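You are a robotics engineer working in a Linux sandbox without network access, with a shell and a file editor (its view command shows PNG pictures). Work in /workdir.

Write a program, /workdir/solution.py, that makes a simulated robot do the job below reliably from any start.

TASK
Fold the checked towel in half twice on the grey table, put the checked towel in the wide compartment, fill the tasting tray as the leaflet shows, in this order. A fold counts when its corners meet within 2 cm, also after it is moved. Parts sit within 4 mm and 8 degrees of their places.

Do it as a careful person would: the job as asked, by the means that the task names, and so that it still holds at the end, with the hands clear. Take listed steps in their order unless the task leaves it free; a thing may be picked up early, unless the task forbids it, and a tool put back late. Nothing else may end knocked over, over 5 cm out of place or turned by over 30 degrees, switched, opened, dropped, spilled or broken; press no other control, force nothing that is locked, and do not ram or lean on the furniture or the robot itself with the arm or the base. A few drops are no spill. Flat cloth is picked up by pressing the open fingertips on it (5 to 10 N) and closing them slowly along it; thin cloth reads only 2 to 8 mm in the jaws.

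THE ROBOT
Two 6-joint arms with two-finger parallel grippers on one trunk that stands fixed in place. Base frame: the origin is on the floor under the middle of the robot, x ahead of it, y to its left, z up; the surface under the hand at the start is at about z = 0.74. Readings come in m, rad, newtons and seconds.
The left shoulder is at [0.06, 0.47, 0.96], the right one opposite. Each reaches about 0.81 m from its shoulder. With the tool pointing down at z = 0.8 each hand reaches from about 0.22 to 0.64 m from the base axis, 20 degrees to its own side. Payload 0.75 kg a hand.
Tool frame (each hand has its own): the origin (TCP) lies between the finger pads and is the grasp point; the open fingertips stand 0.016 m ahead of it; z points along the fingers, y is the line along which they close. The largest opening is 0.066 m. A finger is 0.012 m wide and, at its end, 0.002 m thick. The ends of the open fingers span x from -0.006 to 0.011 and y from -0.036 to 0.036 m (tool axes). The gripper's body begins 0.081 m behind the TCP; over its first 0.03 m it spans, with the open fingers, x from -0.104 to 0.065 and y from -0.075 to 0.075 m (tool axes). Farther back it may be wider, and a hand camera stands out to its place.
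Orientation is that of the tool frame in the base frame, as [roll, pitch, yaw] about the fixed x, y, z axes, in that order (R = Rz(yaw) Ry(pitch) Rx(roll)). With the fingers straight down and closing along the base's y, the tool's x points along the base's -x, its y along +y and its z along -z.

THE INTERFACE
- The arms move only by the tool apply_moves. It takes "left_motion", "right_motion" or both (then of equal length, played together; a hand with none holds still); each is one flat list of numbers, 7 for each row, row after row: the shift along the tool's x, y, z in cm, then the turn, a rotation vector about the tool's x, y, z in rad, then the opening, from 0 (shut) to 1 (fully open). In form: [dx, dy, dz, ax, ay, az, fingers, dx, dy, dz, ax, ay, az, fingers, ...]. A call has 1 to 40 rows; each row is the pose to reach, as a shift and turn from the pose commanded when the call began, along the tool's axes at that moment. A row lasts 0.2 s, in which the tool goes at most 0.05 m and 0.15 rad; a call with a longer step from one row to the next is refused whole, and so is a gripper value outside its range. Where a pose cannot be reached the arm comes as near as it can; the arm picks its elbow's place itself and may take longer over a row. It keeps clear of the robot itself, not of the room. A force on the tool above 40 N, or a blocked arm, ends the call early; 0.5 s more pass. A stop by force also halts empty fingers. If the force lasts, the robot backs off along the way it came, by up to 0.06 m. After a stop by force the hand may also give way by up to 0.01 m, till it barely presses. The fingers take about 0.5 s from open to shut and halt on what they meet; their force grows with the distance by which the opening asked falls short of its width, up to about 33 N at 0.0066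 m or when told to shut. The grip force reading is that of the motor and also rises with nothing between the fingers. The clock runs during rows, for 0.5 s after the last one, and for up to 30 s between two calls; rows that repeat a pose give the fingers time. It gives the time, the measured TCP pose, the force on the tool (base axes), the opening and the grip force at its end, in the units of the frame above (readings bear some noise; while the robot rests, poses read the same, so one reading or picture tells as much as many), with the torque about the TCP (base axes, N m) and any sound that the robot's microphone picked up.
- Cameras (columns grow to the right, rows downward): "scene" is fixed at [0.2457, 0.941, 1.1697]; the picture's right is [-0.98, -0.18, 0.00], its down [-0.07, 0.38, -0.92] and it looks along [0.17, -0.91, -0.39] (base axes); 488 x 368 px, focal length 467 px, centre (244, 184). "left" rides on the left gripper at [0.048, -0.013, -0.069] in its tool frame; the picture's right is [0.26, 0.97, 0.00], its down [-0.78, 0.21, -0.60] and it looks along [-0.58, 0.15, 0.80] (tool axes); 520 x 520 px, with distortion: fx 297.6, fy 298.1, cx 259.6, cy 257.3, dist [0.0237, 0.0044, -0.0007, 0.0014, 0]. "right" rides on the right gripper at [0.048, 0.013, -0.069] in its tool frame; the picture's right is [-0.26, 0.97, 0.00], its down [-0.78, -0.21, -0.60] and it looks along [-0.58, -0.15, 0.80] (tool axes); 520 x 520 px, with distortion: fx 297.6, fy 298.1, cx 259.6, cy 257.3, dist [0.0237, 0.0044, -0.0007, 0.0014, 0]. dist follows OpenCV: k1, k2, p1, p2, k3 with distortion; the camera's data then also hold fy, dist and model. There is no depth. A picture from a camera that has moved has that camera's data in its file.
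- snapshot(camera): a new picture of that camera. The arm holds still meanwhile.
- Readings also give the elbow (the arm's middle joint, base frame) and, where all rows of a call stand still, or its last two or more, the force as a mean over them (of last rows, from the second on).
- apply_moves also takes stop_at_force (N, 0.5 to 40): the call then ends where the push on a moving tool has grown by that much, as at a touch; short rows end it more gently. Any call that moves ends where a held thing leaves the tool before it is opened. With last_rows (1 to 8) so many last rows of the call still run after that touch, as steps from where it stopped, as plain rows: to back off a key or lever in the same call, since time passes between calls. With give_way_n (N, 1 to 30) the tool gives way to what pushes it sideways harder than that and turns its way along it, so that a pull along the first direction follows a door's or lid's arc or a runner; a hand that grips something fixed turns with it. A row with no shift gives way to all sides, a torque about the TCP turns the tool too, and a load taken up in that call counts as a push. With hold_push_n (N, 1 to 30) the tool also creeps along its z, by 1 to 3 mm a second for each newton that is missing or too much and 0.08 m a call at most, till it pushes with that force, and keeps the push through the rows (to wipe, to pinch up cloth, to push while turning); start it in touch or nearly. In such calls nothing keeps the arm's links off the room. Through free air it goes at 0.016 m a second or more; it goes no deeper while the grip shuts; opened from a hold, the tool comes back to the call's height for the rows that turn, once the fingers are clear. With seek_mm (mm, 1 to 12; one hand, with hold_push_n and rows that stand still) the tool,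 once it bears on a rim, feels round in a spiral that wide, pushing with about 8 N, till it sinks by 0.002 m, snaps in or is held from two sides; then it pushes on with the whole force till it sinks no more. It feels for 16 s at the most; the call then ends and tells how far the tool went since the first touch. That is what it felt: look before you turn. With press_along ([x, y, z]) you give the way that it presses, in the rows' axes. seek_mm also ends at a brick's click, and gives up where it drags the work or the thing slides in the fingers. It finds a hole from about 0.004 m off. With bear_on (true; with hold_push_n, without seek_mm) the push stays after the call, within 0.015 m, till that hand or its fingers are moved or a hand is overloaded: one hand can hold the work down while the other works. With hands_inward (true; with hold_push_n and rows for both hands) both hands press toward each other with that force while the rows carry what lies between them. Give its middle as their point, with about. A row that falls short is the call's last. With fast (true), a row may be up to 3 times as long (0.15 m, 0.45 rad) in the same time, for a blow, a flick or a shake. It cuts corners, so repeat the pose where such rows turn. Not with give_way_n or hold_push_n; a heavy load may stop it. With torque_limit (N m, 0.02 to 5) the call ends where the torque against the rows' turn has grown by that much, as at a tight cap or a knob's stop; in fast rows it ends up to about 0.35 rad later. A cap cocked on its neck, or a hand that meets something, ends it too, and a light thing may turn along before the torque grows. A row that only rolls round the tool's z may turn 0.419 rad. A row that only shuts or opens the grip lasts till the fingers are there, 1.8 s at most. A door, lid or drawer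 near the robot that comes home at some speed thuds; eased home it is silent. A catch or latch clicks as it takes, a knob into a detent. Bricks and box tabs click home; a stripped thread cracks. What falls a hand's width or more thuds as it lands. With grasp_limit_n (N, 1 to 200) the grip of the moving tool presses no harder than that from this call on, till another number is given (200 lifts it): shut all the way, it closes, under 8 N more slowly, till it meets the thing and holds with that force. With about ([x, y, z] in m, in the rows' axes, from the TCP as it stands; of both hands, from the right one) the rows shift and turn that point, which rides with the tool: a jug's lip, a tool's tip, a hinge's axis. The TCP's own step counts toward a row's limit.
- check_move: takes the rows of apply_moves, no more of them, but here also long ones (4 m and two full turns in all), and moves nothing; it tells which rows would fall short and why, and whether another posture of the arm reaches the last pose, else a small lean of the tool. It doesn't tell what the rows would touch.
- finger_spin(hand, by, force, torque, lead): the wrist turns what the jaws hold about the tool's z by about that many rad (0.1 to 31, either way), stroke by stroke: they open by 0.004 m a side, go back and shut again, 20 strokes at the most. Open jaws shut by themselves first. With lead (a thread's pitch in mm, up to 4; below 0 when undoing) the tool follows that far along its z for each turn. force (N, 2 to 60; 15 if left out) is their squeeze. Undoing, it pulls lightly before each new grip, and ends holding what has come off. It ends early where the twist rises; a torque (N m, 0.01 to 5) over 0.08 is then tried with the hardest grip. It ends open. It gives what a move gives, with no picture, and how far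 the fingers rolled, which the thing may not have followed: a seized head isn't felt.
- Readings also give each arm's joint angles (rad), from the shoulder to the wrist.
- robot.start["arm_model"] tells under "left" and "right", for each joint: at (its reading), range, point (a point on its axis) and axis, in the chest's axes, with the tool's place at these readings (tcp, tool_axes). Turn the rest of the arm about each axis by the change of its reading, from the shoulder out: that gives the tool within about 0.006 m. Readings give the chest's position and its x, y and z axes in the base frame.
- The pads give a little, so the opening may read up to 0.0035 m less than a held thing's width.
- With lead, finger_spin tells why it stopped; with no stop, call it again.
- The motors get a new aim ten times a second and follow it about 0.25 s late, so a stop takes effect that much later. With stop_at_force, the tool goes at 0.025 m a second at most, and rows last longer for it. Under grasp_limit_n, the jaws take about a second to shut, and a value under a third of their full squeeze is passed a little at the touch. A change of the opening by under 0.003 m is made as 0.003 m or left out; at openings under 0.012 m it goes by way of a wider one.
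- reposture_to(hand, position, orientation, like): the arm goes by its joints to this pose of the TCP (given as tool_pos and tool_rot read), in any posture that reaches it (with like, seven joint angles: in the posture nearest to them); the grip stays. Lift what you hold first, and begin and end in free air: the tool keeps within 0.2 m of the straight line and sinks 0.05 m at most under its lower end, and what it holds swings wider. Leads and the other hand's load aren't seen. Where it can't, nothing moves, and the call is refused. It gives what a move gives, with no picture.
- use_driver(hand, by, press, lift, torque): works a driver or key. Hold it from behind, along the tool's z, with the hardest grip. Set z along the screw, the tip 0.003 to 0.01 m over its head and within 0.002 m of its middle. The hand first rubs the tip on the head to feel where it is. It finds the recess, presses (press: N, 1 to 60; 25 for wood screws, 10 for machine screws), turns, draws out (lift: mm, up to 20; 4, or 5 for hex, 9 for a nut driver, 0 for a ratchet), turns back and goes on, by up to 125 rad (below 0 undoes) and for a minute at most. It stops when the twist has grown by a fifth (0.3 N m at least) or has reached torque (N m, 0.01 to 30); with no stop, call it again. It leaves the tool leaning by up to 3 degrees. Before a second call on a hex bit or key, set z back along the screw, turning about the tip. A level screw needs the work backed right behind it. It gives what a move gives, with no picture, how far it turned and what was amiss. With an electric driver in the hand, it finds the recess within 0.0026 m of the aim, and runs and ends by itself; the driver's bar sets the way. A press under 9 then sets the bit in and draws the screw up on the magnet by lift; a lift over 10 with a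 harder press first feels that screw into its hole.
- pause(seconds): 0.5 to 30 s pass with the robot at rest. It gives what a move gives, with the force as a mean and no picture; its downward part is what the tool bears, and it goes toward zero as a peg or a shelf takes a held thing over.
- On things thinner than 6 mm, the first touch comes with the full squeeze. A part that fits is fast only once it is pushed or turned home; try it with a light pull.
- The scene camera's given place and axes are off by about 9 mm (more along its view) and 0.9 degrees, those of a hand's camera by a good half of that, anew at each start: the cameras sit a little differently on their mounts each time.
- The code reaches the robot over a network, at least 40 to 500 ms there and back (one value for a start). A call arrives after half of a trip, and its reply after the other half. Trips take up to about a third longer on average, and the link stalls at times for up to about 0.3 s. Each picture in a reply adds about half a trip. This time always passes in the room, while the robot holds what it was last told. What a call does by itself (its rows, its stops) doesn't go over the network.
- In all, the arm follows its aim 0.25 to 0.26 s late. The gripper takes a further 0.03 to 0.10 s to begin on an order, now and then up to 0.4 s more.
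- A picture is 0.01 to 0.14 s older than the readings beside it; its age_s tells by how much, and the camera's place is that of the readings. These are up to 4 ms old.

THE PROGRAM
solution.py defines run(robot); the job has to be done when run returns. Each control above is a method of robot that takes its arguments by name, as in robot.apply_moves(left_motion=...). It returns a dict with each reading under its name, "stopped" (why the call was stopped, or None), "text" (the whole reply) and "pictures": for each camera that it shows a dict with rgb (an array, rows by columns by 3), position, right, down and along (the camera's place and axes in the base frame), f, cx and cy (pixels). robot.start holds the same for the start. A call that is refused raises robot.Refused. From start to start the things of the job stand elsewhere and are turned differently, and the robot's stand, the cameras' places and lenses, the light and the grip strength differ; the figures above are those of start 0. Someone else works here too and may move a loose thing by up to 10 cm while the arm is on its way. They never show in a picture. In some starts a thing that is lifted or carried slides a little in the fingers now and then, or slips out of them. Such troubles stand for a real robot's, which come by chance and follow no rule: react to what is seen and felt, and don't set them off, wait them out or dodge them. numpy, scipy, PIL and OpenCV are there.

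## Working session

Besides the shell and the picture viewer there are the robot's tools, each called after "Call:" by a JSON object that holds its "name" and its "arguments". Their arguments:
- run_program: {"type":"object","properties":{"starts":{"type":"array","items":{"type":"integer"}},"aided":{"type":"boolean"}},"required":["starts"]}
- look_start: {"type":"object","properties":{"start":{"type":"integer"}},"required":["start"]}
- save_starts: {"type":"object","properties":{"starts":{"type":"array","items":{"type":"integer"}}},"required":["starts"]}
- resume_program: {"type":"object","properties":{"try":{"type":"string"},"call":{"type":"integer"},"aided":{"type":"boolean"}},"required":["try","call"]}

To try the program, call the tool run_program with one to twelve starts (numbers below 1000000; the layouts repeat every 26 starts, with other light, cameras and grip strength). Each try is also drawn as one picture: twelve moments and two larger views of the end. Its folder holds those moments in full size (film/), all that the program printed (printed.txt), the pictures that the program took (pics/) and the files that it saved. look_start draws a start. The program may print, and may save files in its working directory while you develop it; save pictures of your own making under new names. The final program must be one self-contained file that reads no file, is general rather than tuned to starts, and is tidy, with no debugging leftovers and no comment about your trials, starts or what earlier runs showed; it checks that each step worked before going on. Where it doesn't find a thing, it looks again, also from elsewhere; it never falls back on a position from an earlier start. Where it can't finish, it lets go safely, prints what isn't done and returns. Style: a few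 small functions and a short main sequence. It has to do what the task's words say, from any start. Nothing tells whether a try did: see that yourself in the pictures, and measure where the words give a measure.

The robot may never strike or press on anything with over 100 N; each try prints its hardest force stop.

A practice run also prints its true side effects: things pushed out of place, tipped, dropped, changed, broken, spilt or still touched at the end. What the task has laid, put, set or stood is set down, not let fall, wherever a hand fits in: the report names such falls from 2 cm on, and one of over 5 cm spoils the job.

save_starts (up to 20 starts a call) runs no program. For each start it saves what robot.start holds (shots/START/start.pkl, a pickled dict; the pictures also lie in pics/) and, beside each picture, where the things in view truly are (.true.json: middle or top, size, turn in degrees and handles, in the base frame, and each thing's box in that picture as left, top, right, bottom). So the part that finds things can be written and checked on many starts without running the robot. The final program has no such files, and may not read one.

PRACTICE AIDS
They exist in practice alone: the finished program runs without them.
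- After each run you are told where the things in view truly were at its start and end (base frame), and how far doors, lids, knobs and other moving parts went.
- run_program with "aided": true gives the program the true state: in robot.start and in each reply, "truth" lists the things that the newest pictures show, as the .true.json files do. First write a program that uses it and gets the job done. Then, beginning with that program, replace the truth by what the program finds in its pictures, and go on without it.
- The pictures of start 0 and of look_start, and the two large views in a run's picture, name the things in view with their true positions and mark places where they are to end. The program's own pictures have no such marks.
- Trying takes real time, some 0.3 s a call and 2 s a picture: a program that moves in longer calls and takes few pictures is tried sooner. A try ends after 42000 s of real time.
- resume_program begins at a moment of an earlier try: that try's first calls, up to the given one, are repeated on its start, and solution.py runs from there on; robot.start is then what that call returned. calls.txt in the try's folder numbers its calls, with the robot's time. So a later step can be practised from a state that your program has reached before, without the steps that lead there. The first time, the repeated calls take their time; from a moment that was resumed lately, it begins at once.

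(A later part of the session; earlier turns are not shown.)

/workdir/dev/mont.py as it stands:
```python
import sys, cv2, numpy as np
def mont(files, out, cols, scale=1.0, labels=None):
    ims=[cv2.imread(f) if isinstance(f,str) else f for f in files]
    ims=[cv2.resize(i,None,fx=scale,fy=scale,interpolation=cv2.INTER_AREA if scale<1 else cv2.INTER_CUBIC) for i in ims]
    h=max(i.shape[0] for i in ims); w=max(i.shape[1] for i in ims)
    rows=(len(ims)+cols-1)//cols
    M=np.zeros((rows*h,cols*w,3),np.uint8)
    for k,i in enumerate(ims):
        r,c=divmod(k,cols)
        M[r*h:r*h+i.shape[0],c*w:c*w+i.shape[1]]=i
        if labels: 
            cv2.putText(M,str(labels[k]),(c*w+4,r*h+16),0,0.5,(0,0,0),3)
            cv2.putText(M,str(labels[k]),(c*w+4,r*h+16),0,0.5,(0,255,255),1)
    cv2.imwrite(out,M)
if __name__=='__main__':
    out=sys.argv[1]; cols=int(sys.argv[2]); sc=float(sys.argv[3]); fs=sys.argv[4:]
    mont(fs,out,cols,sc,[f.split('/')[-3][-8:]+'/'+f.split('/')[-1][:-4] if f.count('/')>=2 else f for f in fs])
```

```bash
cd /workdir/dev; cat parts/p1_arm.py parts/p1b_play.py
```

```text
import cv2
import numpy as np
from scipy import ndimage
from scipy.spatial.transform import Rotation

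TABLE = 0.740
JAWS = 0.066                              # largest opening
TIP = np.array([0.0036, 0.0, 0.0159])     # middle of the fingertips, in the tool frame
UP = np.array([0.0, 0.0, 1.0])
JOINTS = [0, 1, 3, 4, 5, 6]               # the readings that belong to real joints
SLACK = np.radians([0.05, 0.48, 0.3, 0.0, 0.12, 0.05])    # how far friction holds each joint behind its command
SAG = np.radians([0, 0.34, 0, 0, 0.05, 0])                  # how far its weight takes it off besides


class Failed(Exception):
    """A step did not work out."""


# ---------------------------------------------------------------- geometry

def norm(v):
    return np.linalg.norm(v, axis=-1)


def unit(v):
    return v / np.maximum(norm(v), 1e-12)[..., None]


def turn(vector):
    return cv2.Rodrigues(np.asarray(vector, float))[0]


def angle_of(rot):
    return Rotation.from_matrix(rot).as_rotvec()


def at(xy, z):
    return np.array([xy[0], xy[1], z])


def pose(rot, origin, point=(0, 0, 0)):
    """The 4x4 pose with this orientation whose own `point` lies at `origin`."""
    matrix = np.eye(4)
    matrix[:3, :3] = rot
    matrix[:3, 3] = origin - rot @ np.asarray(point, float)
    return matrix


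def place(frame, points):
    return np.asarray(points, float) @ frame[:3, :3].T + frame[:3, 3]


def shifted(frame, by):
    return pose(frame[:3, :3], frame[:3, 3] + by)


def nudge(six):
    return pose(turn(six[:3]), six[3:])


def aim(tilt=0.0, heading=0.0, spin=0.0):
    """Fingers down, leaning `tilt` degrees towards `heading`, then spun about their own axis."""
    lean = Rotation.from_euler("ZY", [heading, -tilt], degrees=True).as_matrix()
    return lean @ np.diag([-1.0, 1.0, -1.0]) @ turn(np.radians(spin) * UP)


def between(start, end, count):
    spin = angle_of(start[:3, :3].T @ end[:3, :3])
    return [pose(start[:3, :3] @ turn(spin * t), start[:3, 3] * (1 - t) + end[:3, 3] * t)
            for t in np.arange(1, count + 1) / count]


def distance(one, other):
    """How far two poses are apart, with a turn counted at the end of a 10 cm lever."""
    return max(norm(one[:3, 3] - other[:3, 3]), 0.1 * norm(angle_of(one[:3, :3].T @ other[:3, :3])))


def flat(points):
    """x and y as complex numbers."""
    return points[..., 0] + 1j * points[..., 1]


def best_fit(residuals, count, rounds):
    """Robust least squares, with residuals in units of their noise and the numbers in units of their spread."""
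    numbers = np.zeros(count)
    for k in range(rounds):
        now = residuals(numbers)
        slopes = np.array([residuals(numbers + step) - now for step in 1e-4 * np.eye(count)]).T * 1e4
        weights = 1 / (1 + (now / max(2.0, 30 * 0.4 ** k)) ** 2)
        numbers -= np.linalg.solve(slopes.T @ (slopes * weights[:, None]) + np.eye(count),
                                   slopes.T @ (now * weights) + numbers)
    return numbers, residuals(numbers)


def rows_needed(start, end, step, swing=0.12):
    spin = norm(angle_of(start[:3, :3].T @ end[:3, :3]))
    return int(max(norm(end[:3, 3] - start[:3, 3]) / step, spin / min(swing, 6 * step))) + 1


# ---------------------------------------------------------------- arms

class Arm:
    """One arm. Poses given to it and taken from it are true ones, corrected by its calibration."""

    def __init__(self, robot, name):
        self.robot, self.name = robot, name
        self.side = 1 if name == "left" else -1
        model, chest = robot.start["arm_model"][name], np.array(robot.start["chest position"])
        self.zero, self.limits = np.array(model["at"])[JOINTS], np.array(model["range"])[JOINTS]
        self.points = np.array(model["point"])[JOINTS] + chest
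        self.axes = unit(np.array(model["axis"])[JOINTS])
        self.home = pose(turn(angle_of(np.array(model["tool_axes"]).T)), model["tcp"] + chest)
        self.offsets = np.zeros(6)        # true minus read joint angles
        self.read(robot.start)
        self.mount = np.linalg.inv(self.reading) @ camera_pose(robot.start["pictures"][name])
        self.remount = np.eye(4)          # true camera in the frame of the stated one
        self.opening = 1.0
        self.heading = np.zeros(6)        # the way each joint last went
        self.sync()

    def read(self, reply):
        get = lambda what: reply[f"{self.name}_{what}"]
        self.reading = pose(Rotation.from_euler("xyz", get("tool_rot")).as_matrix(), np.array(get("tool_pos")))
        self.joints = self.solve(self.reading, np.array(get("joint angles"))[JOINTS])
        self.width, self.squeeze = get("grip_width"), get("gripper_force")
        self.force = np.array(get("contact_force"))

    def sync(self):
        """Take the place where the arm stands as the one that is commanded."""
        self.command, self.goal = self.joints.copy(), self.tool

    def forward(self, joints):
        """Tool pose and Jacobian at these joint angles."""
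        frame, axes, points = np.eye(4), [], []
        for axis, point, change in zip(self.axes, self.points, joints - self.zero):
            axes.append(frame[:3, :3] @ axis)
            points.append(place(frame, point))
            frame = frame @ pose(turn(axis * change), point, point)
        frame = frame @ self.home
        return frame, np.vstack([np.cross(axes, frame[:3, 3] - points).T, np.transpose(axes)])

    def solve(self, goal, joints):
        """Joint angles nearest to `joints` that give the pose, or come closest to it."""
        for _ in range(25):
            frame, jacobian = self.forward(joints)
            error = np.r_[goal[:3, 3] - frame[:3, 3], angle_of(goal[:3, :3] @ frame[:3, :3].T)]
            if norm(error) < 2e-5:
                break
            step = np.linalg.solve(jacobian.T @ jacobian + 1e-5 * np.eye(6), jacobian.T @ error)
            joints = joints + step * min(1.0, 0.4 / max(abs(step).max(), 1e-9))
        return joints

    def reaches(self, goal, margin=0.03):
        """Whether the pose lies within reach, with room left at the joints' ends."""
        wrist = place(goal, [0, 0, -0.2]) - self.points[1]
        if norm(wrist) > 0.601:
            return False
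        waist = np.arctan2(wrist[1], wrist[0]) * self.axes[0, 2]
        joints = self.solve(goal, np.array([waist, 0.5, 1.2, 0.0, 1.2, 0.0]))
        if norm(self.forward(joints)[0][:3, 3] - goal[:3, 3]) > 1e-3:
            return False
        joints = joints - self.offsets
        return bool(np.all((joints > self.limits[:, 0] + margin) & (joints < self.limits[:, 1] - margin)))

    def nearest(self, goal):
        """The pose, drawn in towards the shoulder as far as it takes to reach it."""
        inward = unit(at(self.points[1] - goal[:3, 3], 0))
        for by in np.arange(0, 0.3, 0.01):
            if self.reaches(shifted(goal, by * inward)):
                return shifted(goal, by * inward)
        raise Failed(f"the {self.name} arm cannot reach a pose")

    def correction(self, joints, offsets):
        """What turns a pose read at these joint angles into the true one."""
        return self.forward(joints + offsets)[0] @ np.linalg.inv(self.forward(joints)[0])

    @property
    def tool(self):
        return self.forward(self.joints + self.offsets)[0]

    @property
    def tip(self):
        return place(self.tool, TIP)

    def line(self, *goals, step=0.04):
        """Poses from the last goal along straight lines through these."""
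        path = [self.goal]
        for goal in goals:
            path += between(path[-1], goal, rows_needed(path[-1], goal, step))
        return path[1:]

    def commands(self, path):
        """Joint commands for a path: each joint is led by as much as friction holds it back."""
        joints, out = self.joints + self.offsets, []
        for goal in path:
            wanted = self.solve(goal, joints)
            if distance(self.forward(wanted)[0], goal) > 0.002:
                raise Failed(f"the {self.name} arm cannot reach a pose")
            moving = abs(wanted - joints) > 0.0012
            self.heading = np.where(moving, np.sign(wanted - joints), self.heading)
            out.append(wanted - self.offsets - SAG + SLACK * self.heading)
            joints = wanted
        return np.clip(out, self.limits[:, 0] + 0.002, self.limits[:, 1] - 0.002)

    def rows(self, commands, openings):
        back = np.linalg.inv(self.forward(self.command)[0])
        return as_rows([back @ self.forward(joints)[0] for joints in commands], openings)

    def look(self):
        return View(self.robot.snapshot(camera=self.name)["pictures"][self.name], self)


def as_rows(frames, openings):
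    return [round(float(v), 5) for frame, opening in zip(frames, np.clip(openings, 0, 1))
            for v in (*100 * frame[:3, 3], *angle_of(frame[:3, :3]), opening)]


def evened(tables):
    """The arms' tables of joint commands and openings, with rows put in wherever a step is too long."""
    frames = [[arm.forward(row[:6])[0] for row in table] for arm, table in tables.items()]
    parts = np.max([[rows_needed(one, other, 0.043, 0.13) for one, other in zip(f, f[1:])] for f in frames], 0)
    times = np.concatenate([k + np.arange(1, count + 1) / count for k, count in enumerate(parts)])
    return {arm: np.transpose([np.interp(times, range(len(table)), column) for column in table.T])
            for arm, table in tables.items()}


def play(paths, openings=None, free=True, **options):
    """Move one or both arms along their paths; `openings` gives an arm's opening at the end, or for each row.

    `free` tells that the arms end in free air, where what they lag can be put down to friction alone.
    """
    count, tables = max(len(path) for path in paths.values()), {}
    for arm, path in paths.items():
        wanted = (openings or {}).get(arm, arm.opening)
        grips = np.linspace(arm.opening, wanted, count + 1)[1:] if np.isscalar(wanted) else np.array(wanted)
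        commands = arm.commands(path + path[-1:] * (count - len(path)))
        tables[arm] = np.vstack([np.r_[arm.command, arm.opening], np.c_[commands, np.clip(grips, 0, 1)]])
    tables = evened(tables)
    for first in range(0, len(tables[arm]), 40):
        parts = {arm: table[first:first + 40] for arm, table in tables.items()}
        reply = arm.robot.apply_moves(**{f"{arm.name}_motion": arm.rows(part[:, :6], part[:, 6])
                                         for arm, part in parts.items()}, **options)
        for arm, part in parts.items():
            arm.read(reply)
            arm.goal, arm.command, arm.opening = paths[arm][-1], part[-1, :6], float(part[-1, 6])
        if reply["stopped"]:
            for arm in paths:
                arm.sync()
            return reply
    for arm in paths if free else ():
        arm.command = arm.joints - SAG + SLACK * arm.heading
    return reply


def move(goals, openings=None, step=0.04, within=None, **options):
    """Take the arms to their poses together along straight lines, and correct until they are `within` so much."""
    count = max(rows_needed(arm.goal, goal, step) for arm, goal in goals.items())
    reply = play({arm: between(arm.goal, goal, count) + [goal] for arm, goal in goals.items()}, openings, **options)
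    for _ in range(4 if within else 0):
        astray = {arm: [goal] * 2 for arm, goal in goals.items() if distance(arm.tool, goal) > within}
        if reply["stopped"] or not astray:
            break
        reply = play(astray)
    return reply


def rub(openings, paths=None, **options):
    """Rows for arms that bear on something: an opening for each row, and poses that keep the present push."""
    rows = {}
    for arm, grips in openings.items():
        path = (paths or {}).get(arm, [arm.goal])
        frames = [np.linalg.inv(arm.goal) @ path[min(k, len(path) - 1)] for k in range(len(grips))]
        rows[f"{arm.name}_motion"] = as_rows(frames, grips)
        arm.command = arm.solve(arm.forward(arm.command)[0] @ frames[-1], arm.command)
        arm.goal, arm.opening = arm.goal @ frames[-1], float(np.clip(grips[-1], 0, 1))
    reply = arm.robot.apply_moves(**rows, **options)
    for arm in openings:
        arm.read(reply)
        if reply["stopped"]:
            arm.sync()
    return reply
```

```bash
cd /workdir/dev; cat parts/cloth3.py parts/exp11.py; cat rep.sh show.py build.sh
```

```text
def xyz(c, z): return np.array([c.real, c.imag, z])
def corners(robot): return np.array(robot.thing('checked towel')['own_corners'])
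def tw(robot, tag):
    t = robot.thing('checked towel'); c = corners(robot)
    note(tag, robot.last['time'], 'top', t['top_z'], 'open', t['lies_open'], 'gaps', [int(1000*norm(c[i]-c[j])) for i, j in ((0,1),(2,3),(0,3),(1,2),(0,2),(1,3))], '|', (c*1000).astype(int).tolist()); keep(tag, c)
def shot(robot, tag): robot.snapshot(camera='scene'); tw(robot, tag)
N = 14
def top_path(spot, tilt, heading, opening, z=.001, roll=0):
    toe = TIP + [0.0048*(tilt > 10), 0, 0]
    return [pose(turn(np.radians([0, roll, 0]))@aim(tilt, heading), xyz(spot, TABLE+z), toe)]*(N+1), np.linspace(opening, 0, N+1)
def edge_path(edge, out, tilt, heading, overlap, roll=8.0, opening=1.0, last=15.0):
    out3 = xyz(out, 0); toe = TIP + [0.0048*(tilt > 10), 0, 0]
    ws = np.linspace(opening, 0, N+1)*JAWS; path = []
    for w in ws:
        rot = turn(np.radians(np.interp(w, [.015, .04], [last, roll]))*np.cross(UP, out3)) @ aim(tilt, heading)
        path.append(pose(rot, xyz(edge + out*(w - overlap), TABLE+.0005), toe + [0, np.sign(rot[:, 1] @ out3)*w/2, 0]))
    return path, ws/JAWS
def pinch(robot, plans, force=7, shut=0):
    first = {a: p[0][0] for a, p in plans.items()}
    down = [round(float(v), 3) for v in -list(first.values())[0][2, :3]]
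    move({a: shifted(g, .022*UP) for a, g in first.items()}, {a: p[1][0] for a, p in plans.items()}, within=.002)
    move(first, step=.005, free=False)
    rub({a: [p[1][0]]*6 for a, p in plans.items()}, hold_push_n=force, press_along=down)
    mm = lambda v: np.round(v*1000).astype(int).tolist()
    txt = [(mm(a.tip - place(first[a], TIP)), round(a.force[2])) for a in plans]
    r = rub({a: np.maximum(np.r_[p[1][1:], 0, 0], shut) for a, p in plans.items()}, {a: p[0][1:] for a, p in plans.items()})
    if r['stopped']:
        note(' stop', r['stopped'][:50], [a.width for a in plans])
        rub({a: np.r_[np.linspace(a.width/JAWS, 0, 4)[1:], 0, 0, 0] for a in plans})
    note(' pinch', txt, '->', [(a.width, mm(a.tip - place(p[0][-1], TIP)), round(a.force[2])) for a, p in plans.items()])
    return {a: p[0][-1] for a, p in plans.items()}
def leaned(lean): return turn(np.radians(np.cross(UP, xyz(complex(lean), 0))))
def carry(goals, mid, ways, step=.012, give=-1):
    """ways: place, height, yaw, lean (complex degrees: the way the hand's body goes)"""
    paths = {a: [a.goal] for a in goals}
    for xy, z, yaw, *lean in ways:
        for more in range(0, 45, 4):
            frame = pose(leaned(sum(lean)+more*give)@turn(np.radians(yaw)*UP), xyz(xy, TABLE+z), xyz(mid, TABLE))
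            if all(a.reaches(frame@g) for a, g in goals.items()): break
        count = max(rows_needed(paths[a][-1], frame@g, step) for a, g in goals.items())
        for a, g in goals.items(): paths[a] += between(paths[a][-1], frame@g, count)
    r = play({a: p[1:]+p[-1:] for a, p in paths.items()})
    if r['stopped'] or min(a.width for a in goals) < .001: note('  carry', z, r['stopped'], [a.width for a in goals])
def letgo(arms, opening=.35):
    rub({a: np.linspace(0, opening, 4)[1:] for a in arms})
    move({a: shifted(a.goal, .05*UP) for a in arms}, step=.015)
def gaze(target, far, tilt, heading):
    rot = aim(tilt, heading); d = rot @ np.array([-np.sin(.3), 0, np.cos(.3)])
    return pose(rot, target - far*d, [.048, 0, -.069])
LAND = {'A': [(.175,.165,0), (.155,.135,0), (.09,.07,0), (.012,.010,0)],
        'B': [(.225,.165,0), (.195,.12,0), (.11,.05,0), (.012,.010,0)],
        'C': [(.175,.165,0), (.155,.135,0), (.09,.07,-15), (.015,.012,-33)],
        'D': [(.225,.165,0), (.195,.12,0), (.11,.05,-15), (.015,.012,-33)]}
def fold1(robot, arms, land, bias=.001, opening=.8, inset=.028, force=7):
    L, R = arms
    sheet = survey_towel(arms); keep('calib', {a.name: (a.offsets, a.remount) for a in arms})
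    gauge = np.mean(sheet(np.array([0,.3,.3+.4j,.4j])) - flat(corners(robot))); keep('gauge', gauge); note('gauge', np.round(gauge, 4))
    tray = flat(np.array(robot.thing('tasting tray')['centre'])) + gauge
    x0 = max(min(tray.real-.17, sheet(np.array([0, .4j])).real.min()), .27)
    spots = {a: sheet(.15+bias+.2j+a.side*(.2-inset)*1j) for a in arms}; mid = (spots[L]+spots[R])/2
    yaw = np.degrees(np.angle((spots[L]-spots[R])/1j))
    plans = {a: top_path(spots[a], 0, yaw-90*a.side, opening) for a in arms}
    move({a: a.nearest(shifted(p[0][0], .10*UP)) for a, p in plans.items()}, {L: 1, R: 1}); L.look(); R.look()
    goals = pinch(robot, plans, force)
    carry(goals, mid, [(mid, .02, 0)])
    empty = [a for a in arms if a.width < .001]
    if empty:
        note('RETRY', [a.name for a in empty])
        carry(goals, mid, [(mid, .003, 0)]); letgo(arms, .8); shot(robot, 'retry')
        c = flat(corners(robot)) + gauge; along = (c[2]+c[3]-c[0]-c[1]); along /= abs(along)
        spots = {R: (c[0]+c[1])/2 + (inset+.007)*along, L: (c[2]+c[3])/2 - (inset-.007)*along}; mid = (spots[L]+spots[R])/2
        plans = {a: top_path(spots[a], 0, yaw-90*a.side, opening) for a in arms}
        goals = pinch(robot, plans, 9)
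    y = max(0, tray.imag+.148+.222)*1j
    carry(goals, mid, [(mid, .05, 0)] + [(x0+dx+y, z, -yaw, lean) for dx, z, lean in LAND[land]])
    letgo(arms); shot(robot, 'fold1')
    return gauge, x0, y, tray
#      pre (inset, shut, lift), main (inset, opening, force), regrasp (overlap, roll, opening)
G1, G2, G3 = (.04,8,.9), (.05,8,1), (.032,12,.8)
VARS = {0:(None,(.075,.8,20),G1), 1:(None,(.075,1,20),G2), 2:(None,(.06,.8,14),G3),
        4:(None,(.045,.8,12),G1), 7:(None,(.045,.9,18),G2), 3:(None,(.03,.8,10),G3),
        8:((.02,0,.05),(.072,.85,8),G1), 10:((.02,0,.08),(.072,1,8),G2), 9:((.03,0,.05),(.072,.85,12),G3),
        11:((.02,.3,0),(.072,.85,8),G1), 12:((.02,0,0),(.072,.85,12),G2), 16:((.02,.15,0),(.065,.85,8),G3)}
def upright(R, spot, heading):
    return next(t for t in range(0, 40, 3) if R.reaches(pose(aim(t, heading), xyz(spot+.005, TABLE+.06), TIP)))
def lay(R, goals, mid, end, yaw, floor, touch, lean=0):
    carry(goals, mid, [(end+touch+.025, .225, yaw, lean)], step=.02)
    carry(goals, mid, [(end+touch-.003, floor+.168, yaw, lean), (end+touch*.53, floor+.07, yaw, lean), (end, floor+.013, yaw, lean)])
def fold2(robot, arms, gauge, tray, pre, main):
    L, R = arms
    c = flat(corners(robot)) + gauge
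    out = (c[2]+c[3]-c[0]-c[1])/1j; out /= abs(out); yaw = np.degrees(np.angle(out))
    at_ = lambda inset: c.mean() + (inset-.147)*out + .003j
    watch = L.nearest(gaze(xyz(at_(.08), .80), .33, 30, -60)); watch = shifted(watch, np.array([0, .05, 0]))
    if pre:
        spot = at_(pre[0]); plans = {R: top_path(spot, upright(R, spot, yaw), yaw, .85, .003)}
        move({R: shifted(plans[R][0][0], .06*UP), L: watch}, {L: 1, R: 1})
        goals = pinch(robot, plans, 9, pre[1])
        if pre[2]: carry(goals, spot, [(spot, pre[2], 0)]); L.look(); carry(goals, spot, [(spot, .012, 0)])
        rub({R: np.linspace(R.opening, .5, 4)[1:]}) if pre[2] else None
        move({R: shifted(R.goal, .045*UP)}, step=.015); L.look(); shot(robot, 'ruck')
    mid = at_(main[0]); plans = {R: top_path(mid, upright(R, mid, yaw), yaw, main[1], .003)}
    move({R: shifted(plans[R][0][0], .055*UP), L: watch}, {L: 1, R: main[1]})
    goals = pinch(robot, plans, main[2])
    carry(goals, mid, [(mid, .06, 0)], give=-1j); L.look()
    carry(goals, mid, [(mid-.05j, .225, 0)], give=-1j, step=.016); L.look(); shot(robot, 'hang')
    end = max(tray.real-.14, .29) + (tray.imag+.148+.10+(main[0]-.075))*1j
    lay(R, goals, mid, end, 90-yaw, 0, .235); shot(robot, 'laid')
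    letgo([R], .5); move({R: pose(aim(-10, 90), xyz(end+.08-.08j, .90))}, {R: 1}); R.look(); L.look(); shot(robot, 'fold2')
    return end
def transfer(robot, arms, gauge, tray, end, overlap, roll, opening):
    L, R = arms
    home = tray-.041j; y = (np.array(robot.thing('checked towel')['centre'])[1]+gauge.imag)
    plans = {R: edge_path(flat(corners(robot)).mean().real+gauge.real-.193+1j*y, -1, 0, 90, overlap, roll, opening)}
    move({R: shifted(plans[R][0][0], .05*UP)}); R.look()
    goals = pinch(robot, plans, 6); mid = flat(place(goals[R], TIP))
    carry(goals, mid, [(mid+.02, .05, 0), (mid+.05, .15, 0, 12), (mid+.06, .245, 0, 12)], step=.015); L.look(); shot(robot, 'hang')
    carry(goals, mid, [(home+.10, .245, 0, 12)], step=.02)
    lay(R, goals, mid, home-.09, 0, .008, .205, 12); shot(robot, 'laid')
    letgo([R], .5); move({R: pose(aim(-10, 90), xyz(home-.08j, .92))}, {R: 1}); R.look(); shot(robot, 'end')
def run(robot):
    sid = start_id(robot); robot = Logged(robot)
    arms = L, R = Arm(robot, 'left'), Arm(robot, 'right')
    v = VARS[sid]; note(sid, v)
    try:
        gauge, x0, y, tray = fold1(robot, arms, 'B')
        move({a: a.nearest(pose(aim(-10, -45*a.side), xyz(x0+.03+y+a.side*.17j, .90))) for a in arms}, {L: 1, R: 1}); L.look(); R.look()
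        if max(abs(np.diff(flat(corners(robot))))[[0, 2]]) > .04: return
        end = fold2(robot, arms, gauge, tray, *v[:2])
        c = flat(corners(robot))
        if abs(c-c.mean()).max() < .04: transfer(robot, arms, gauge, tray, end, *v[2])
    except Failed as e:
        import traceback; note(traceback.format_exc()[-700:])
    finally:
        dump()
#!/bin/bash
cd /workdir/runs; r=$1; shift
for s in "$@"; do grep -v -e '^gauge' -e 'File ' -e '\^\^' -e '^laid' ${r}_start$s/out.txt | sed 's/np.complex128//g; s/np.float64//g; s/array//g; s/, 7[45][0-9]\]/]/g; s/ top / /; s/open [0-9.]* gaps//; s/, /,/g' | cut -c1-170; echo; done
"""show.py DIR cols scale [x0 y0 x1 y1] names... : montage with hand pictures turned upright."""
import sys,cv2,glob,os
from mont import mont
d,cols,sc=sys.argv[1],int(sys.argv[2]),float(sys.argv[3]); a=sys.argv[4:]; box=None
if a and ',' in a[0]: box=[int(v) for v in a[0].split(',')]; a=a[1:]
fs=[]
for p in a:
    dd=d
    if '/' in p: dd,p=p.split('/')
    fs+=sorted(glob.glob(f'/workdir/runs/{dd}/pics/{p}*.png'))
ims=[]
for f in fs:
    i=cv2.imread(f)
    if 'scene' not in f: i=i[::-1,::-1]
    if box: i=i[box[1]:box[3],box[0]:box[2]]
    ims.append(i.copy())
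mont(ims,'/workdir/dev/m.png',cols,sc,[f.split('/')[-3][9:]+'/'+os.path.basename(f)[:-4] for f in fs])
#!/bin/bash
# usage: build.sh exp.py  -> dev build ; parts p*.py in order
cd /workdir/dev/parts; cat $(ls p[0-9]*.py | LC_ALL=C sort) devlog.py ids.py "$@" > /workdir/solution.py; python3 -m py_compile /workdir/solution.py
cat $(ls p[0-9]*.py | LC_ALL=C sort) > /workdir/dev/lib.py
```

```bash
cd /workdir
ls runs/014_start0 runs/014_start0/pics; cat runs/014_start0/out.txt | cut -c1-220
```

```text
runs/014_start0:
calls.txt
film
film.png
log.pkl
out.txt
pics
printed.txt
solution.py

runs/014_start0/pics:
000_left.json
000_left.png
000_right.json
000_right.png
000_scene.json
000_scene.png
002_left.json
002_left.png
003_right.json
003_right.png
005_left.json
005_left.png
006_right.json
006_right.png
009_left.json
009_left.png
010_right.json
010_right.png
012_left.json
012_left.png
013_right.json
013_right.png
016_left.json
016_left.png
017_right.json
017_right.png
019_left.json
019_left.png
020_right.json
020_right.png
023_left.json
023_left.png
024_right.json
024_right.png
038_scene.json
038_scene.png
040_left.json
040_left.png
041_right.json
041_right.png
051_left.json
051_left.png
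053_left.json
053_left.png
054_scene.json
054_scene.png
058_scene.json
058_scene.png
063_right.json
063_right.png
064_left.json
064_left.png
065_scene.json
065_scene.png
067_right.json
067_right.png
075_left.json
075_left.png
076_scene.json
076_scene.png
081_scene.json
081_scene.png
086_right.json
086_right.png
087_scene.json
087_scene.png
0 (None, (0.075, 0.8, 20), (0.04, 8, 0.9))
gauge (-0.0046-0.0054j)
 pinch [([1, 0, 4], 9), ([1, 1, 2], 10)] -> [(0.0023, [1, 0, 4], 9), (0.0021, [0, 3, 2], 6)]
fold1 55.3 top 0.757 open 0.54 gaps [13, 8, 402, 402, 410, 394] | [[416, -198, 741], [426, -190, 744], [418, 212, 742], [415, 204, 741]]
 pinch [([2, 5, 1], 20)] -> [(0.0032, [5, 7, 1], 17)]
hang 75.6 top 0.989 open 0.09 gaps [22, 12, 32, 39, 38, 31] | [[396, -55, 771], [392, -54, 793], [409, -20, 782], [398, -25, 782]]
laid 86.6 top 0.779 open 0.25 gaps [19, 17, 24, 33, 39, 16] | [[496, -71, 741], [479, -78, 748], [463, -49, 741], [473, -63, 743]]
fold2 92.1 top 0.775 open 0.27 gaps [16, 13, 23, 31, 34, 18] | [[490, -69, 741], [477, -76, 748], [462, -49, 741], [468, -61, 743]]
 pinch [([2, 2, 2], 8)] -> [(0.003, [1, 7, 6], 11)]
hang 108.0 top 1.004 open 0.09 gaps [43, 8, 21, 52, 20, 55] | [[402, -75, 791], [400, -118, 797], [385, -68, 799], [390, -64, 805]]
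laid 120.4 top 0.79 open 0.24 gaps [44, 6, 14, 50, 11, 47] | [[510, -341, 753], [509, -385, 756], [501, -336, 749], [496, -340, 751]]
end 130.0 top 0.783 open 0.26 gaps [44, 6, 14, 50, 11, 47] | [[511, -341, 753], [510, -385, 756], [501, -336, 749], [497, -340, 751]]
```

```bash
cd /workdir/dev; python3 show.py 014_start0 4 0.85 038 040 041 051 053 054 058 063 064 065 075 086
```

```text
(no output)
```

View /workdir/dev/m.png

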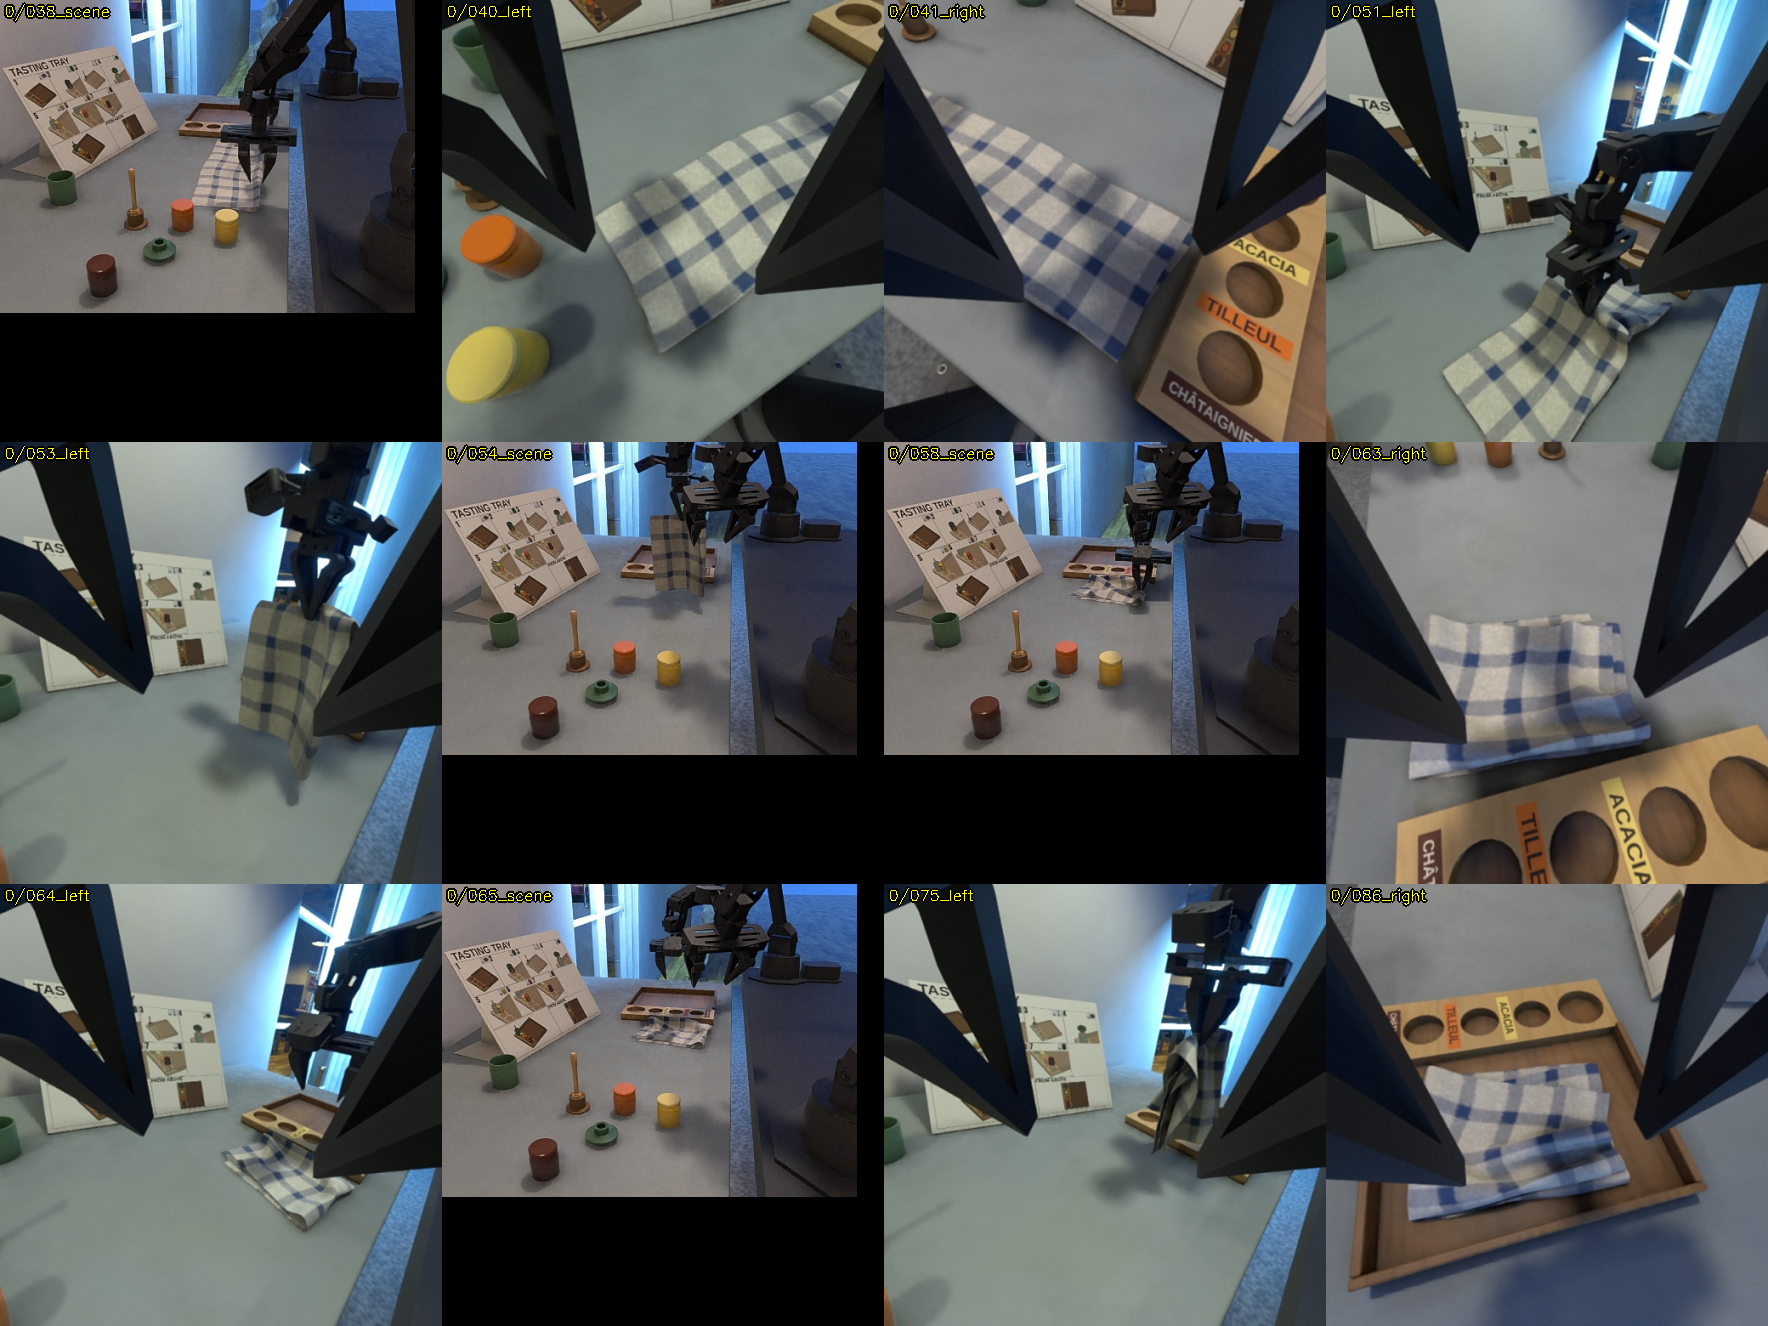

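```bash
cd /workdir/dev; cat parts/exp8.py; ls ../runs | grep -v -e ^012 -e ^013 -e ^014 | tail -12; cat ../runs/011*/out.txt | cut -c1-200; ls ../runs/011*/pics/*.png | xargs -n1 basename | tr '\n' ' '
```

```text
def run(robot):
    robot, arms, gauge = resumed(robot, 0); L, R = arms
    try:
        goals = {a: a.tool for a in arms}; mid = flat((L.tip+R.tip)/2); x0 = .295; y = mid.imag*1j + .025j
        carry(goals, mid, [(mid, .05, 0), (x0+.175+y, .165, 0), (x0+.155+y, .135, 0), (x0+.09+y, .07, 0), (x0+.012+y, .010, 0)])
        letgo(arms); shot(robot, 'fold1')
        c = flat(corners(robot)) + gauge
        end = (c[0]+c[1])/2 - .075
        plans = {R: edge_path(end, -1j, 5, 0, .036, opening=.85)}
        move({R: shifted(plans[R][0][0], .05*UP), L: L.nearest(gaze(xyz(end+.08j, .78), .28, 35, -80))}, {L: 1})
        goals = pinch(robot, plans); R.look(); L.look()
        mid = flat(place(goals[R], TIP))
        carry(goals, mid, [(mid+.01j, .06, 0)]); L.look(); shot(robot, 'lift')
        carry(goals, mid, [(mid-.02j, .21, 0)]); L.look(); shot(robot, 'top')
        c = flat(corners(robot)) + gauge; left = (c[2]+c[3])/2 - .075; note('left end', left)
        move({L: L.nearest(gaze(xyz(left-.03j, .76), .26, 30, -100))})
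        goals = {R: pose(aim(25, 0), place(goals[R], TIP), TIP)}
        carry(goals, mid, [(left-.12j, .115, 0)]); L.look(); shot(robot, 'half')
        carry(goals, mid, [(left-.05j, .04, 0)]); L.look(); shot(robot, 'near')
        carry(goals, mid, [(left-.025j, .012, 0)]); L.look(); shot(robot, 'down')
        rub({R: [.2, .4, .6, .6]}); L.look(); shot(robot, 'open')
        move({R: shifted(R.goal, np.array([0, .035, 0]))}, step=.01); L.look(); shot(robot, 'swept')
        move({R: shifted(R.goal, np.array([0, -.04, .08]))}); L.look(); R.look(); shot(robot, 'fold2')
    except Failed as e:
        import traceback; note(traceback.format_exc()[-700:])
    finally:
        dump()
009_start4
009_start7
009_start8
010_start0
010_start1
010_start10
010_start2
010_start3
010_start4
010_start7
010_start8
011_start0
fold1 55.4 top 0.757 open 0.55 gaps [14, 8, 403, 402, 409, 396] | [[435, -164, 741], [447, -157, 743], [443, 245, 743], [438, 239, 741]]
 press [array([ 0.0005, -0.0006,  0.0022])] [array([-2.1, -1.8, 11.6])]
 closed [0.003] [array([ 0.0042, -0.0045,  0.0046])]
lift 70.1 top 0.807 open 0.5 gaps [7, 8, 392, 391, 397, 386] | [[423, -160, 781], [422, -154, 777], [445, 235, 743], [439, 230, 741]]
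top 74.0 top 0.963 open 0.37 gaps [9, 8, 363, 356, 365, 353] | [[412, -195, 944], [413, -188, 937], [444, 109, 743], [437, 105, 741]]
left end (0.3608781209718426+0.10194048742527026j)
half 79.5 top 0.875 open 0.28 gaps [15, 8, 197, 194, 202, 189] | [[372, -64, 821], [387, -59, 822], [444, 109, 743], [437, 105, 741]]
near 82.5 top 0.795 open 0.28 gaps [26, 7, 99, 94, 104, 90] | [[410, 11, 758], [429, 21, 774], [444, 109, 743], [438, 105, 741]]
down 84.5 top 0.784 open 0.28 gaps [18, 8, 31, 22, 35, 22] | [[428, 91, 766], [444, 98, 761], [446, 111, 743], [439, 106, 741]]
open 91.0 top 0.785 open 0.28 gaps [16, 8, 14, 7, 21, 7] | [[430, 97, 748], [445, 103, 744], [446, 110, 742], [439, 106, 741]]
Traceback (most recent call last):
  File "solution.py", line 735, in run
    move({R: shifted(R.goal, np.array([0, .035, 0]))}, step=.01); L.look(); shot(robot, 'swept')
    ~~~~^^^^^^^^^^^^^^^^^^^^^^^^^^^^^^^^^^^^^^^^^^^^^^^^^^^^^^^^
  File "solution.py", line 250, in move
    reply = play({arm: between(arm.goal, goal, count) + [goal] for arm, goal in goals.items()}, openings, **options)
  File "solution.py", line 229, in play
    plans[arm] = path, arm.commands(path), np.clip(grips, 0, 1)
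                       ~~~~~~~~~~~~^^^^^^
  File "solution.py", line 198, in commands
    raise Failed(f"the {self.name} arm cannot reach a pose")
<run_path>.Failed: the right arm cannot reach a pose

040_scene.png 048_right.png 049_left.png 051_left.png 052_scene.png 054_left.png 055_scene.png 059_left.png 060_scene.png 062_left.png 063_scene.png 065_left.png 066_scene.png 069_left.png 070_scene.png 
```

```bash
cd /workdir/dev; cat parts/exp10.py; cat parts/devlog.py
```

```text
#        land, flip (tilt, overlap, open, inset, lean, wipe), transfer (kind, overlap, roll, opening, lean)
F1, F2, F3 = (15,.036,.85,.072,0,0), (20,.036,.85,.072,18,1), (20,.030,.75,.085,0,1)
VARS = {0:('A',F1,('spine',.040,7,.9,0)), 1:('B',F2,('spine',.035,7,.85,30)), 2:('C',F3,('spine',.035,15,.85,20)), 4:('D',F1,('end',.040,7,.9,0)),
        7:('B',F2,('end',.035,7,.85,30)), 8:('D',F3,('end',.035,20,.85,30)), 10:('C',F1,('spine',.030,7,.75,30)), 11:('D',F2,('spine',.045,7,1,30)),
        12:('B',F3,('end',.030,12,.75,30)), 16:('C',F2,('spine',.040,20,.9,30)), 3:('A',F2,('spine',.035,10,.85,0)), 9:('C',F1,('end',.035,10,.85,15))}
def flip(robot, arms, gauge, tray, tilt, overlap, opening, inset, lean, wipe):
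    L, R = arms
    c = flat(corners(robot)) + gauge
    out = (c[0]+c[1]-c[2]-c[3]); out /= abs(out); yaw = np.degrees(np.angle(out*1j))
    end = (c[0]+c[1])/2 - inset*out*1j
    plans = {R: edge_path(end, out, tilt, yaw, overlap, opening=opening)}
    move({R: shifted(plans[R][0][0], .05*UP), L: L.nearest(gaze(xyz(end+.30j, .745), .26, 10, -60))}, {L: 1, R: 1})
    goals = pinch(robot, plans)
    mid = flat(place(goals[R], TIP)); yE = tray.imag+.148+.235
    drag = (c[2]+c[3]).imag/2 - yE
    carry(goals, mid, [(mid+.01j, .06, 0), (mid-.02j, .21, 0), (mid-.02j-(drag-.136)*1j, .21, 0)], step=.02)
    move({L: L.nearest(gaze(xyz(end.real+(yE-.03)*1j, .745), .26, 25, -75)), R: shifted(R.goal, np.array([0, yE-.21-R.goal[1,3], -.015]))}, step=.02); L.look(); shot(robot, 'top')
    c = flat(corners(robot)) + gauge; left = (c[2]+c[3])/2 - inset; note('left end', np.round(left, 3), yE)
    if lean: move({L: shifted(L.goal, np.array([0, .10, .03]))})
    back = -10*bool(lean or wipe)
    carry(goals, mid, [(left-.12j, .115, 0), (left-.05j, .04, 0, back/2+lean*.5j), (left-.018j, .012, 0, back+lean*1j)]); L.look(); shot(robot, 'down')
    rub({R: [.2, .4, .6, .6]})
    if wipe: play({R: R.line(pose(aim(30, 0), R.tip+[0, .04, .004], TIP), pose(aim(30, 0), R.tip+[0, .04, .04], TIP), step=.012)})
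    else: move({R: shifted(R.goal, np.array([0, -.005, .04]))}, step=.015)
    move({R: pose(aim(-5, 0), xyz(left-.12j-.03, .89))}, {R: 1}); L.look(); R.look(); shot(robot, 'fold2')
    move({L: pose(aim(-15,0), np.array([.33,.32,1.0]))})
def transfer(robot, arms, gauge, tray, kind, overlap, roll, opening, lean):
    L, R = arms
    c = flat(corners(robot)) + gauge; home = tray-.041j
    if kind == 'end':
        plans = {R: edge_path(c.mean() - .075 - .197j, -1j, 5, 0, overlap, roll, opening)}
    else:
        plans = {R: edge_path(c.mean() - .147 - .10j, -1, 10, 90, overlap, roll, opening)}
    move({R: shifted(plans[R][0][0], .05*UP)}); R.look()
    goals = pinch(robot, plans); mid = flat(place(goals[R], TIP))
    if kind == 'end':
        un = (roll-3)*1j
        carry(goals, mid, [(mid+.02j, .05, 0), (mid+.05j, .15, 0, un), (mid+.03j, .245, 0, un)], step=.015); shot(robot, 'hang')
        carry(goals, mid, [(home+.11, .245, -90, roll-3)], step=.02)
        carry(goals, mid, [(home+.105, .185, -90, roll), (home+.005, .095, -90, roll-lean/2), (home-.085, .022, -90, roll-lean)]); shot(robot, 'laid')
    else:
        un = roll-3
        carry(goals, mid, [(mid+.02, .05, 0), (mid+.06, .13, 0, un), (mid+.06, .20, 0, un)], step=.015); shot(robot, 'hang')
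        carry(goals, mid, [(home-.10j, .20, -90, -un*1j)], step=.02); shot(robot, 'turned')
        carry(goals, mid, [(home-.10j, .16, -90, -un*1j), (home-.07j, .135, -90, -un*1j), (home, .075, -90, (lean/2-un)*1j), (home+.058j, .026, -90, (lean-un)*1j)]); shot(robot, 'laid')
    letgo([R], .5); move({R: pose(aim(-15, 0), xyz(home-.08, .93))}, {R: 1}); R.look(); shot(robot, 'end')
def run(robot):
    sid = start_id(robot); robot = Logged(robot)
    arms = L, R = Arm(robot, 'left'), Arm(robot, 'right')
    v = VARS[sid]; note(sid, v)
    try:
        gauge, x0, y, tray = fold1(robot, arms, v[0])
        move({a: a.nearest(pose(aim(-10, -45*a.side), xyz(x0+.03+y+a.side*.17j, .90))) for a in arms}, {L: 1, R: 1}); L.look(); R.look()
        for _ in range(2):
            c = flat(corners(robot)) + gauge
            by = {R: c[0]+.009j-c[1], L: c[3]+.006j-c[2]}
            if max(map(abs, by.values())) > .06: return
            jobs = {a: (c[1 if a is R else 2]-.025-.025j*a.side, d*(1+.002/abs(d)), 0, -90*a.side) for a, d in by.items() if abs(d) > .006}
            if not jobs: break
            slide(jobs); shot(robot, 'slid')
        if max(abs(np.diff(flat(corners(robot))))[[0, 2]]) > .03: return
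        flip(robot, arms, gauge, tray, *v[1])
        c = flat(corners(robot)) + gauge; d = (c[2]+c[3])/2 - (c[0]+c[1])/2
        if .008 < abs(d) < .05:
            slide({R: (c[0]-.025-.025j, d*(1+.002/abs(d)), 25, 60)}, z=.008); shot(robot, 'slid2')
        transfer(robot, arms, gauge, tray, *v[2])
        c = flat(corners(robot)) + gauge; d = (c[2]+c[3])/2 - (c[0]+c[1])/2
        if .008 < abs(d) < .05:
            slide({R: (c[0]-.025+.025j, d*(1+.002/abs(d)), 0, 0)}, z=.016); shot(robot, 'slid3')
            move({R: pose(aim(-15, 0), xyz(tray-.041j-.08, .93))}, {R: 1}); R.look()
    except Failed as e:
        import traceback; note(traceback.format_exc()[-700:])
    finally:
        dump()


# ---- DEV ONLY
import pickle, time
LOG = []
class Logged:
    def __init__(s, robot):
        s.r = robot; s.start = robot.start; s.Refused = robot.Refused; s.last = robot.start; s.truth = robot.start.get('truth'); s.n = 0
        LOG.append(('start', robot.start))
    def __getattr__(s, name):
        def call(**kw):
            s.n += 1
            r = getattr(s.r, name)(**kw)
            if r.get('truth'): s.truth = r['truth'] + [t for t in s.truth or [] if t['name'] not in [u['name'] for u in r['truth']]]
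            if 'time' in r: s.last = r
            LOG.append((name, kw, r, s.n))
            return r
        return call
    def thing(s, name):
        for t in s.truth or []:
            if t['name'] == name: return t
OUT = open('out.txt', 'w')
def note(*a):
    with np.printoptions(precision=4, suppress=True, linewidth=200): print(*a, file=OUT, flush=True)
def keep(tag, obj): LOG.append(('keep', tag, obj))
def dump(): pickle.dump(LOG, open('log.pkl', 'wb'))
```

```bash
cd /workdir/dev; python3 show.py 011_start0 4 0.85 049 051 054 055 059 060 062 065 069 070 013_start4/0[4-9]*left | head; ls ../runs/013_start4/pics/*.png | xargs -n1 basename | tr '\n' ' '
```

```text
000_left.png 000_right.png 000_scene.png 002_left.png 003_right.png 005_left.png 006_right.png 009_left.png 010_right.png 012_left.png 013_right.png 016_left.png 017_right.png 019_left.png 020_right.png 023_left.png 024_right.png 036_scene.png 038_left.png 039_right.png 047_scene.png 054_scene.png 
```

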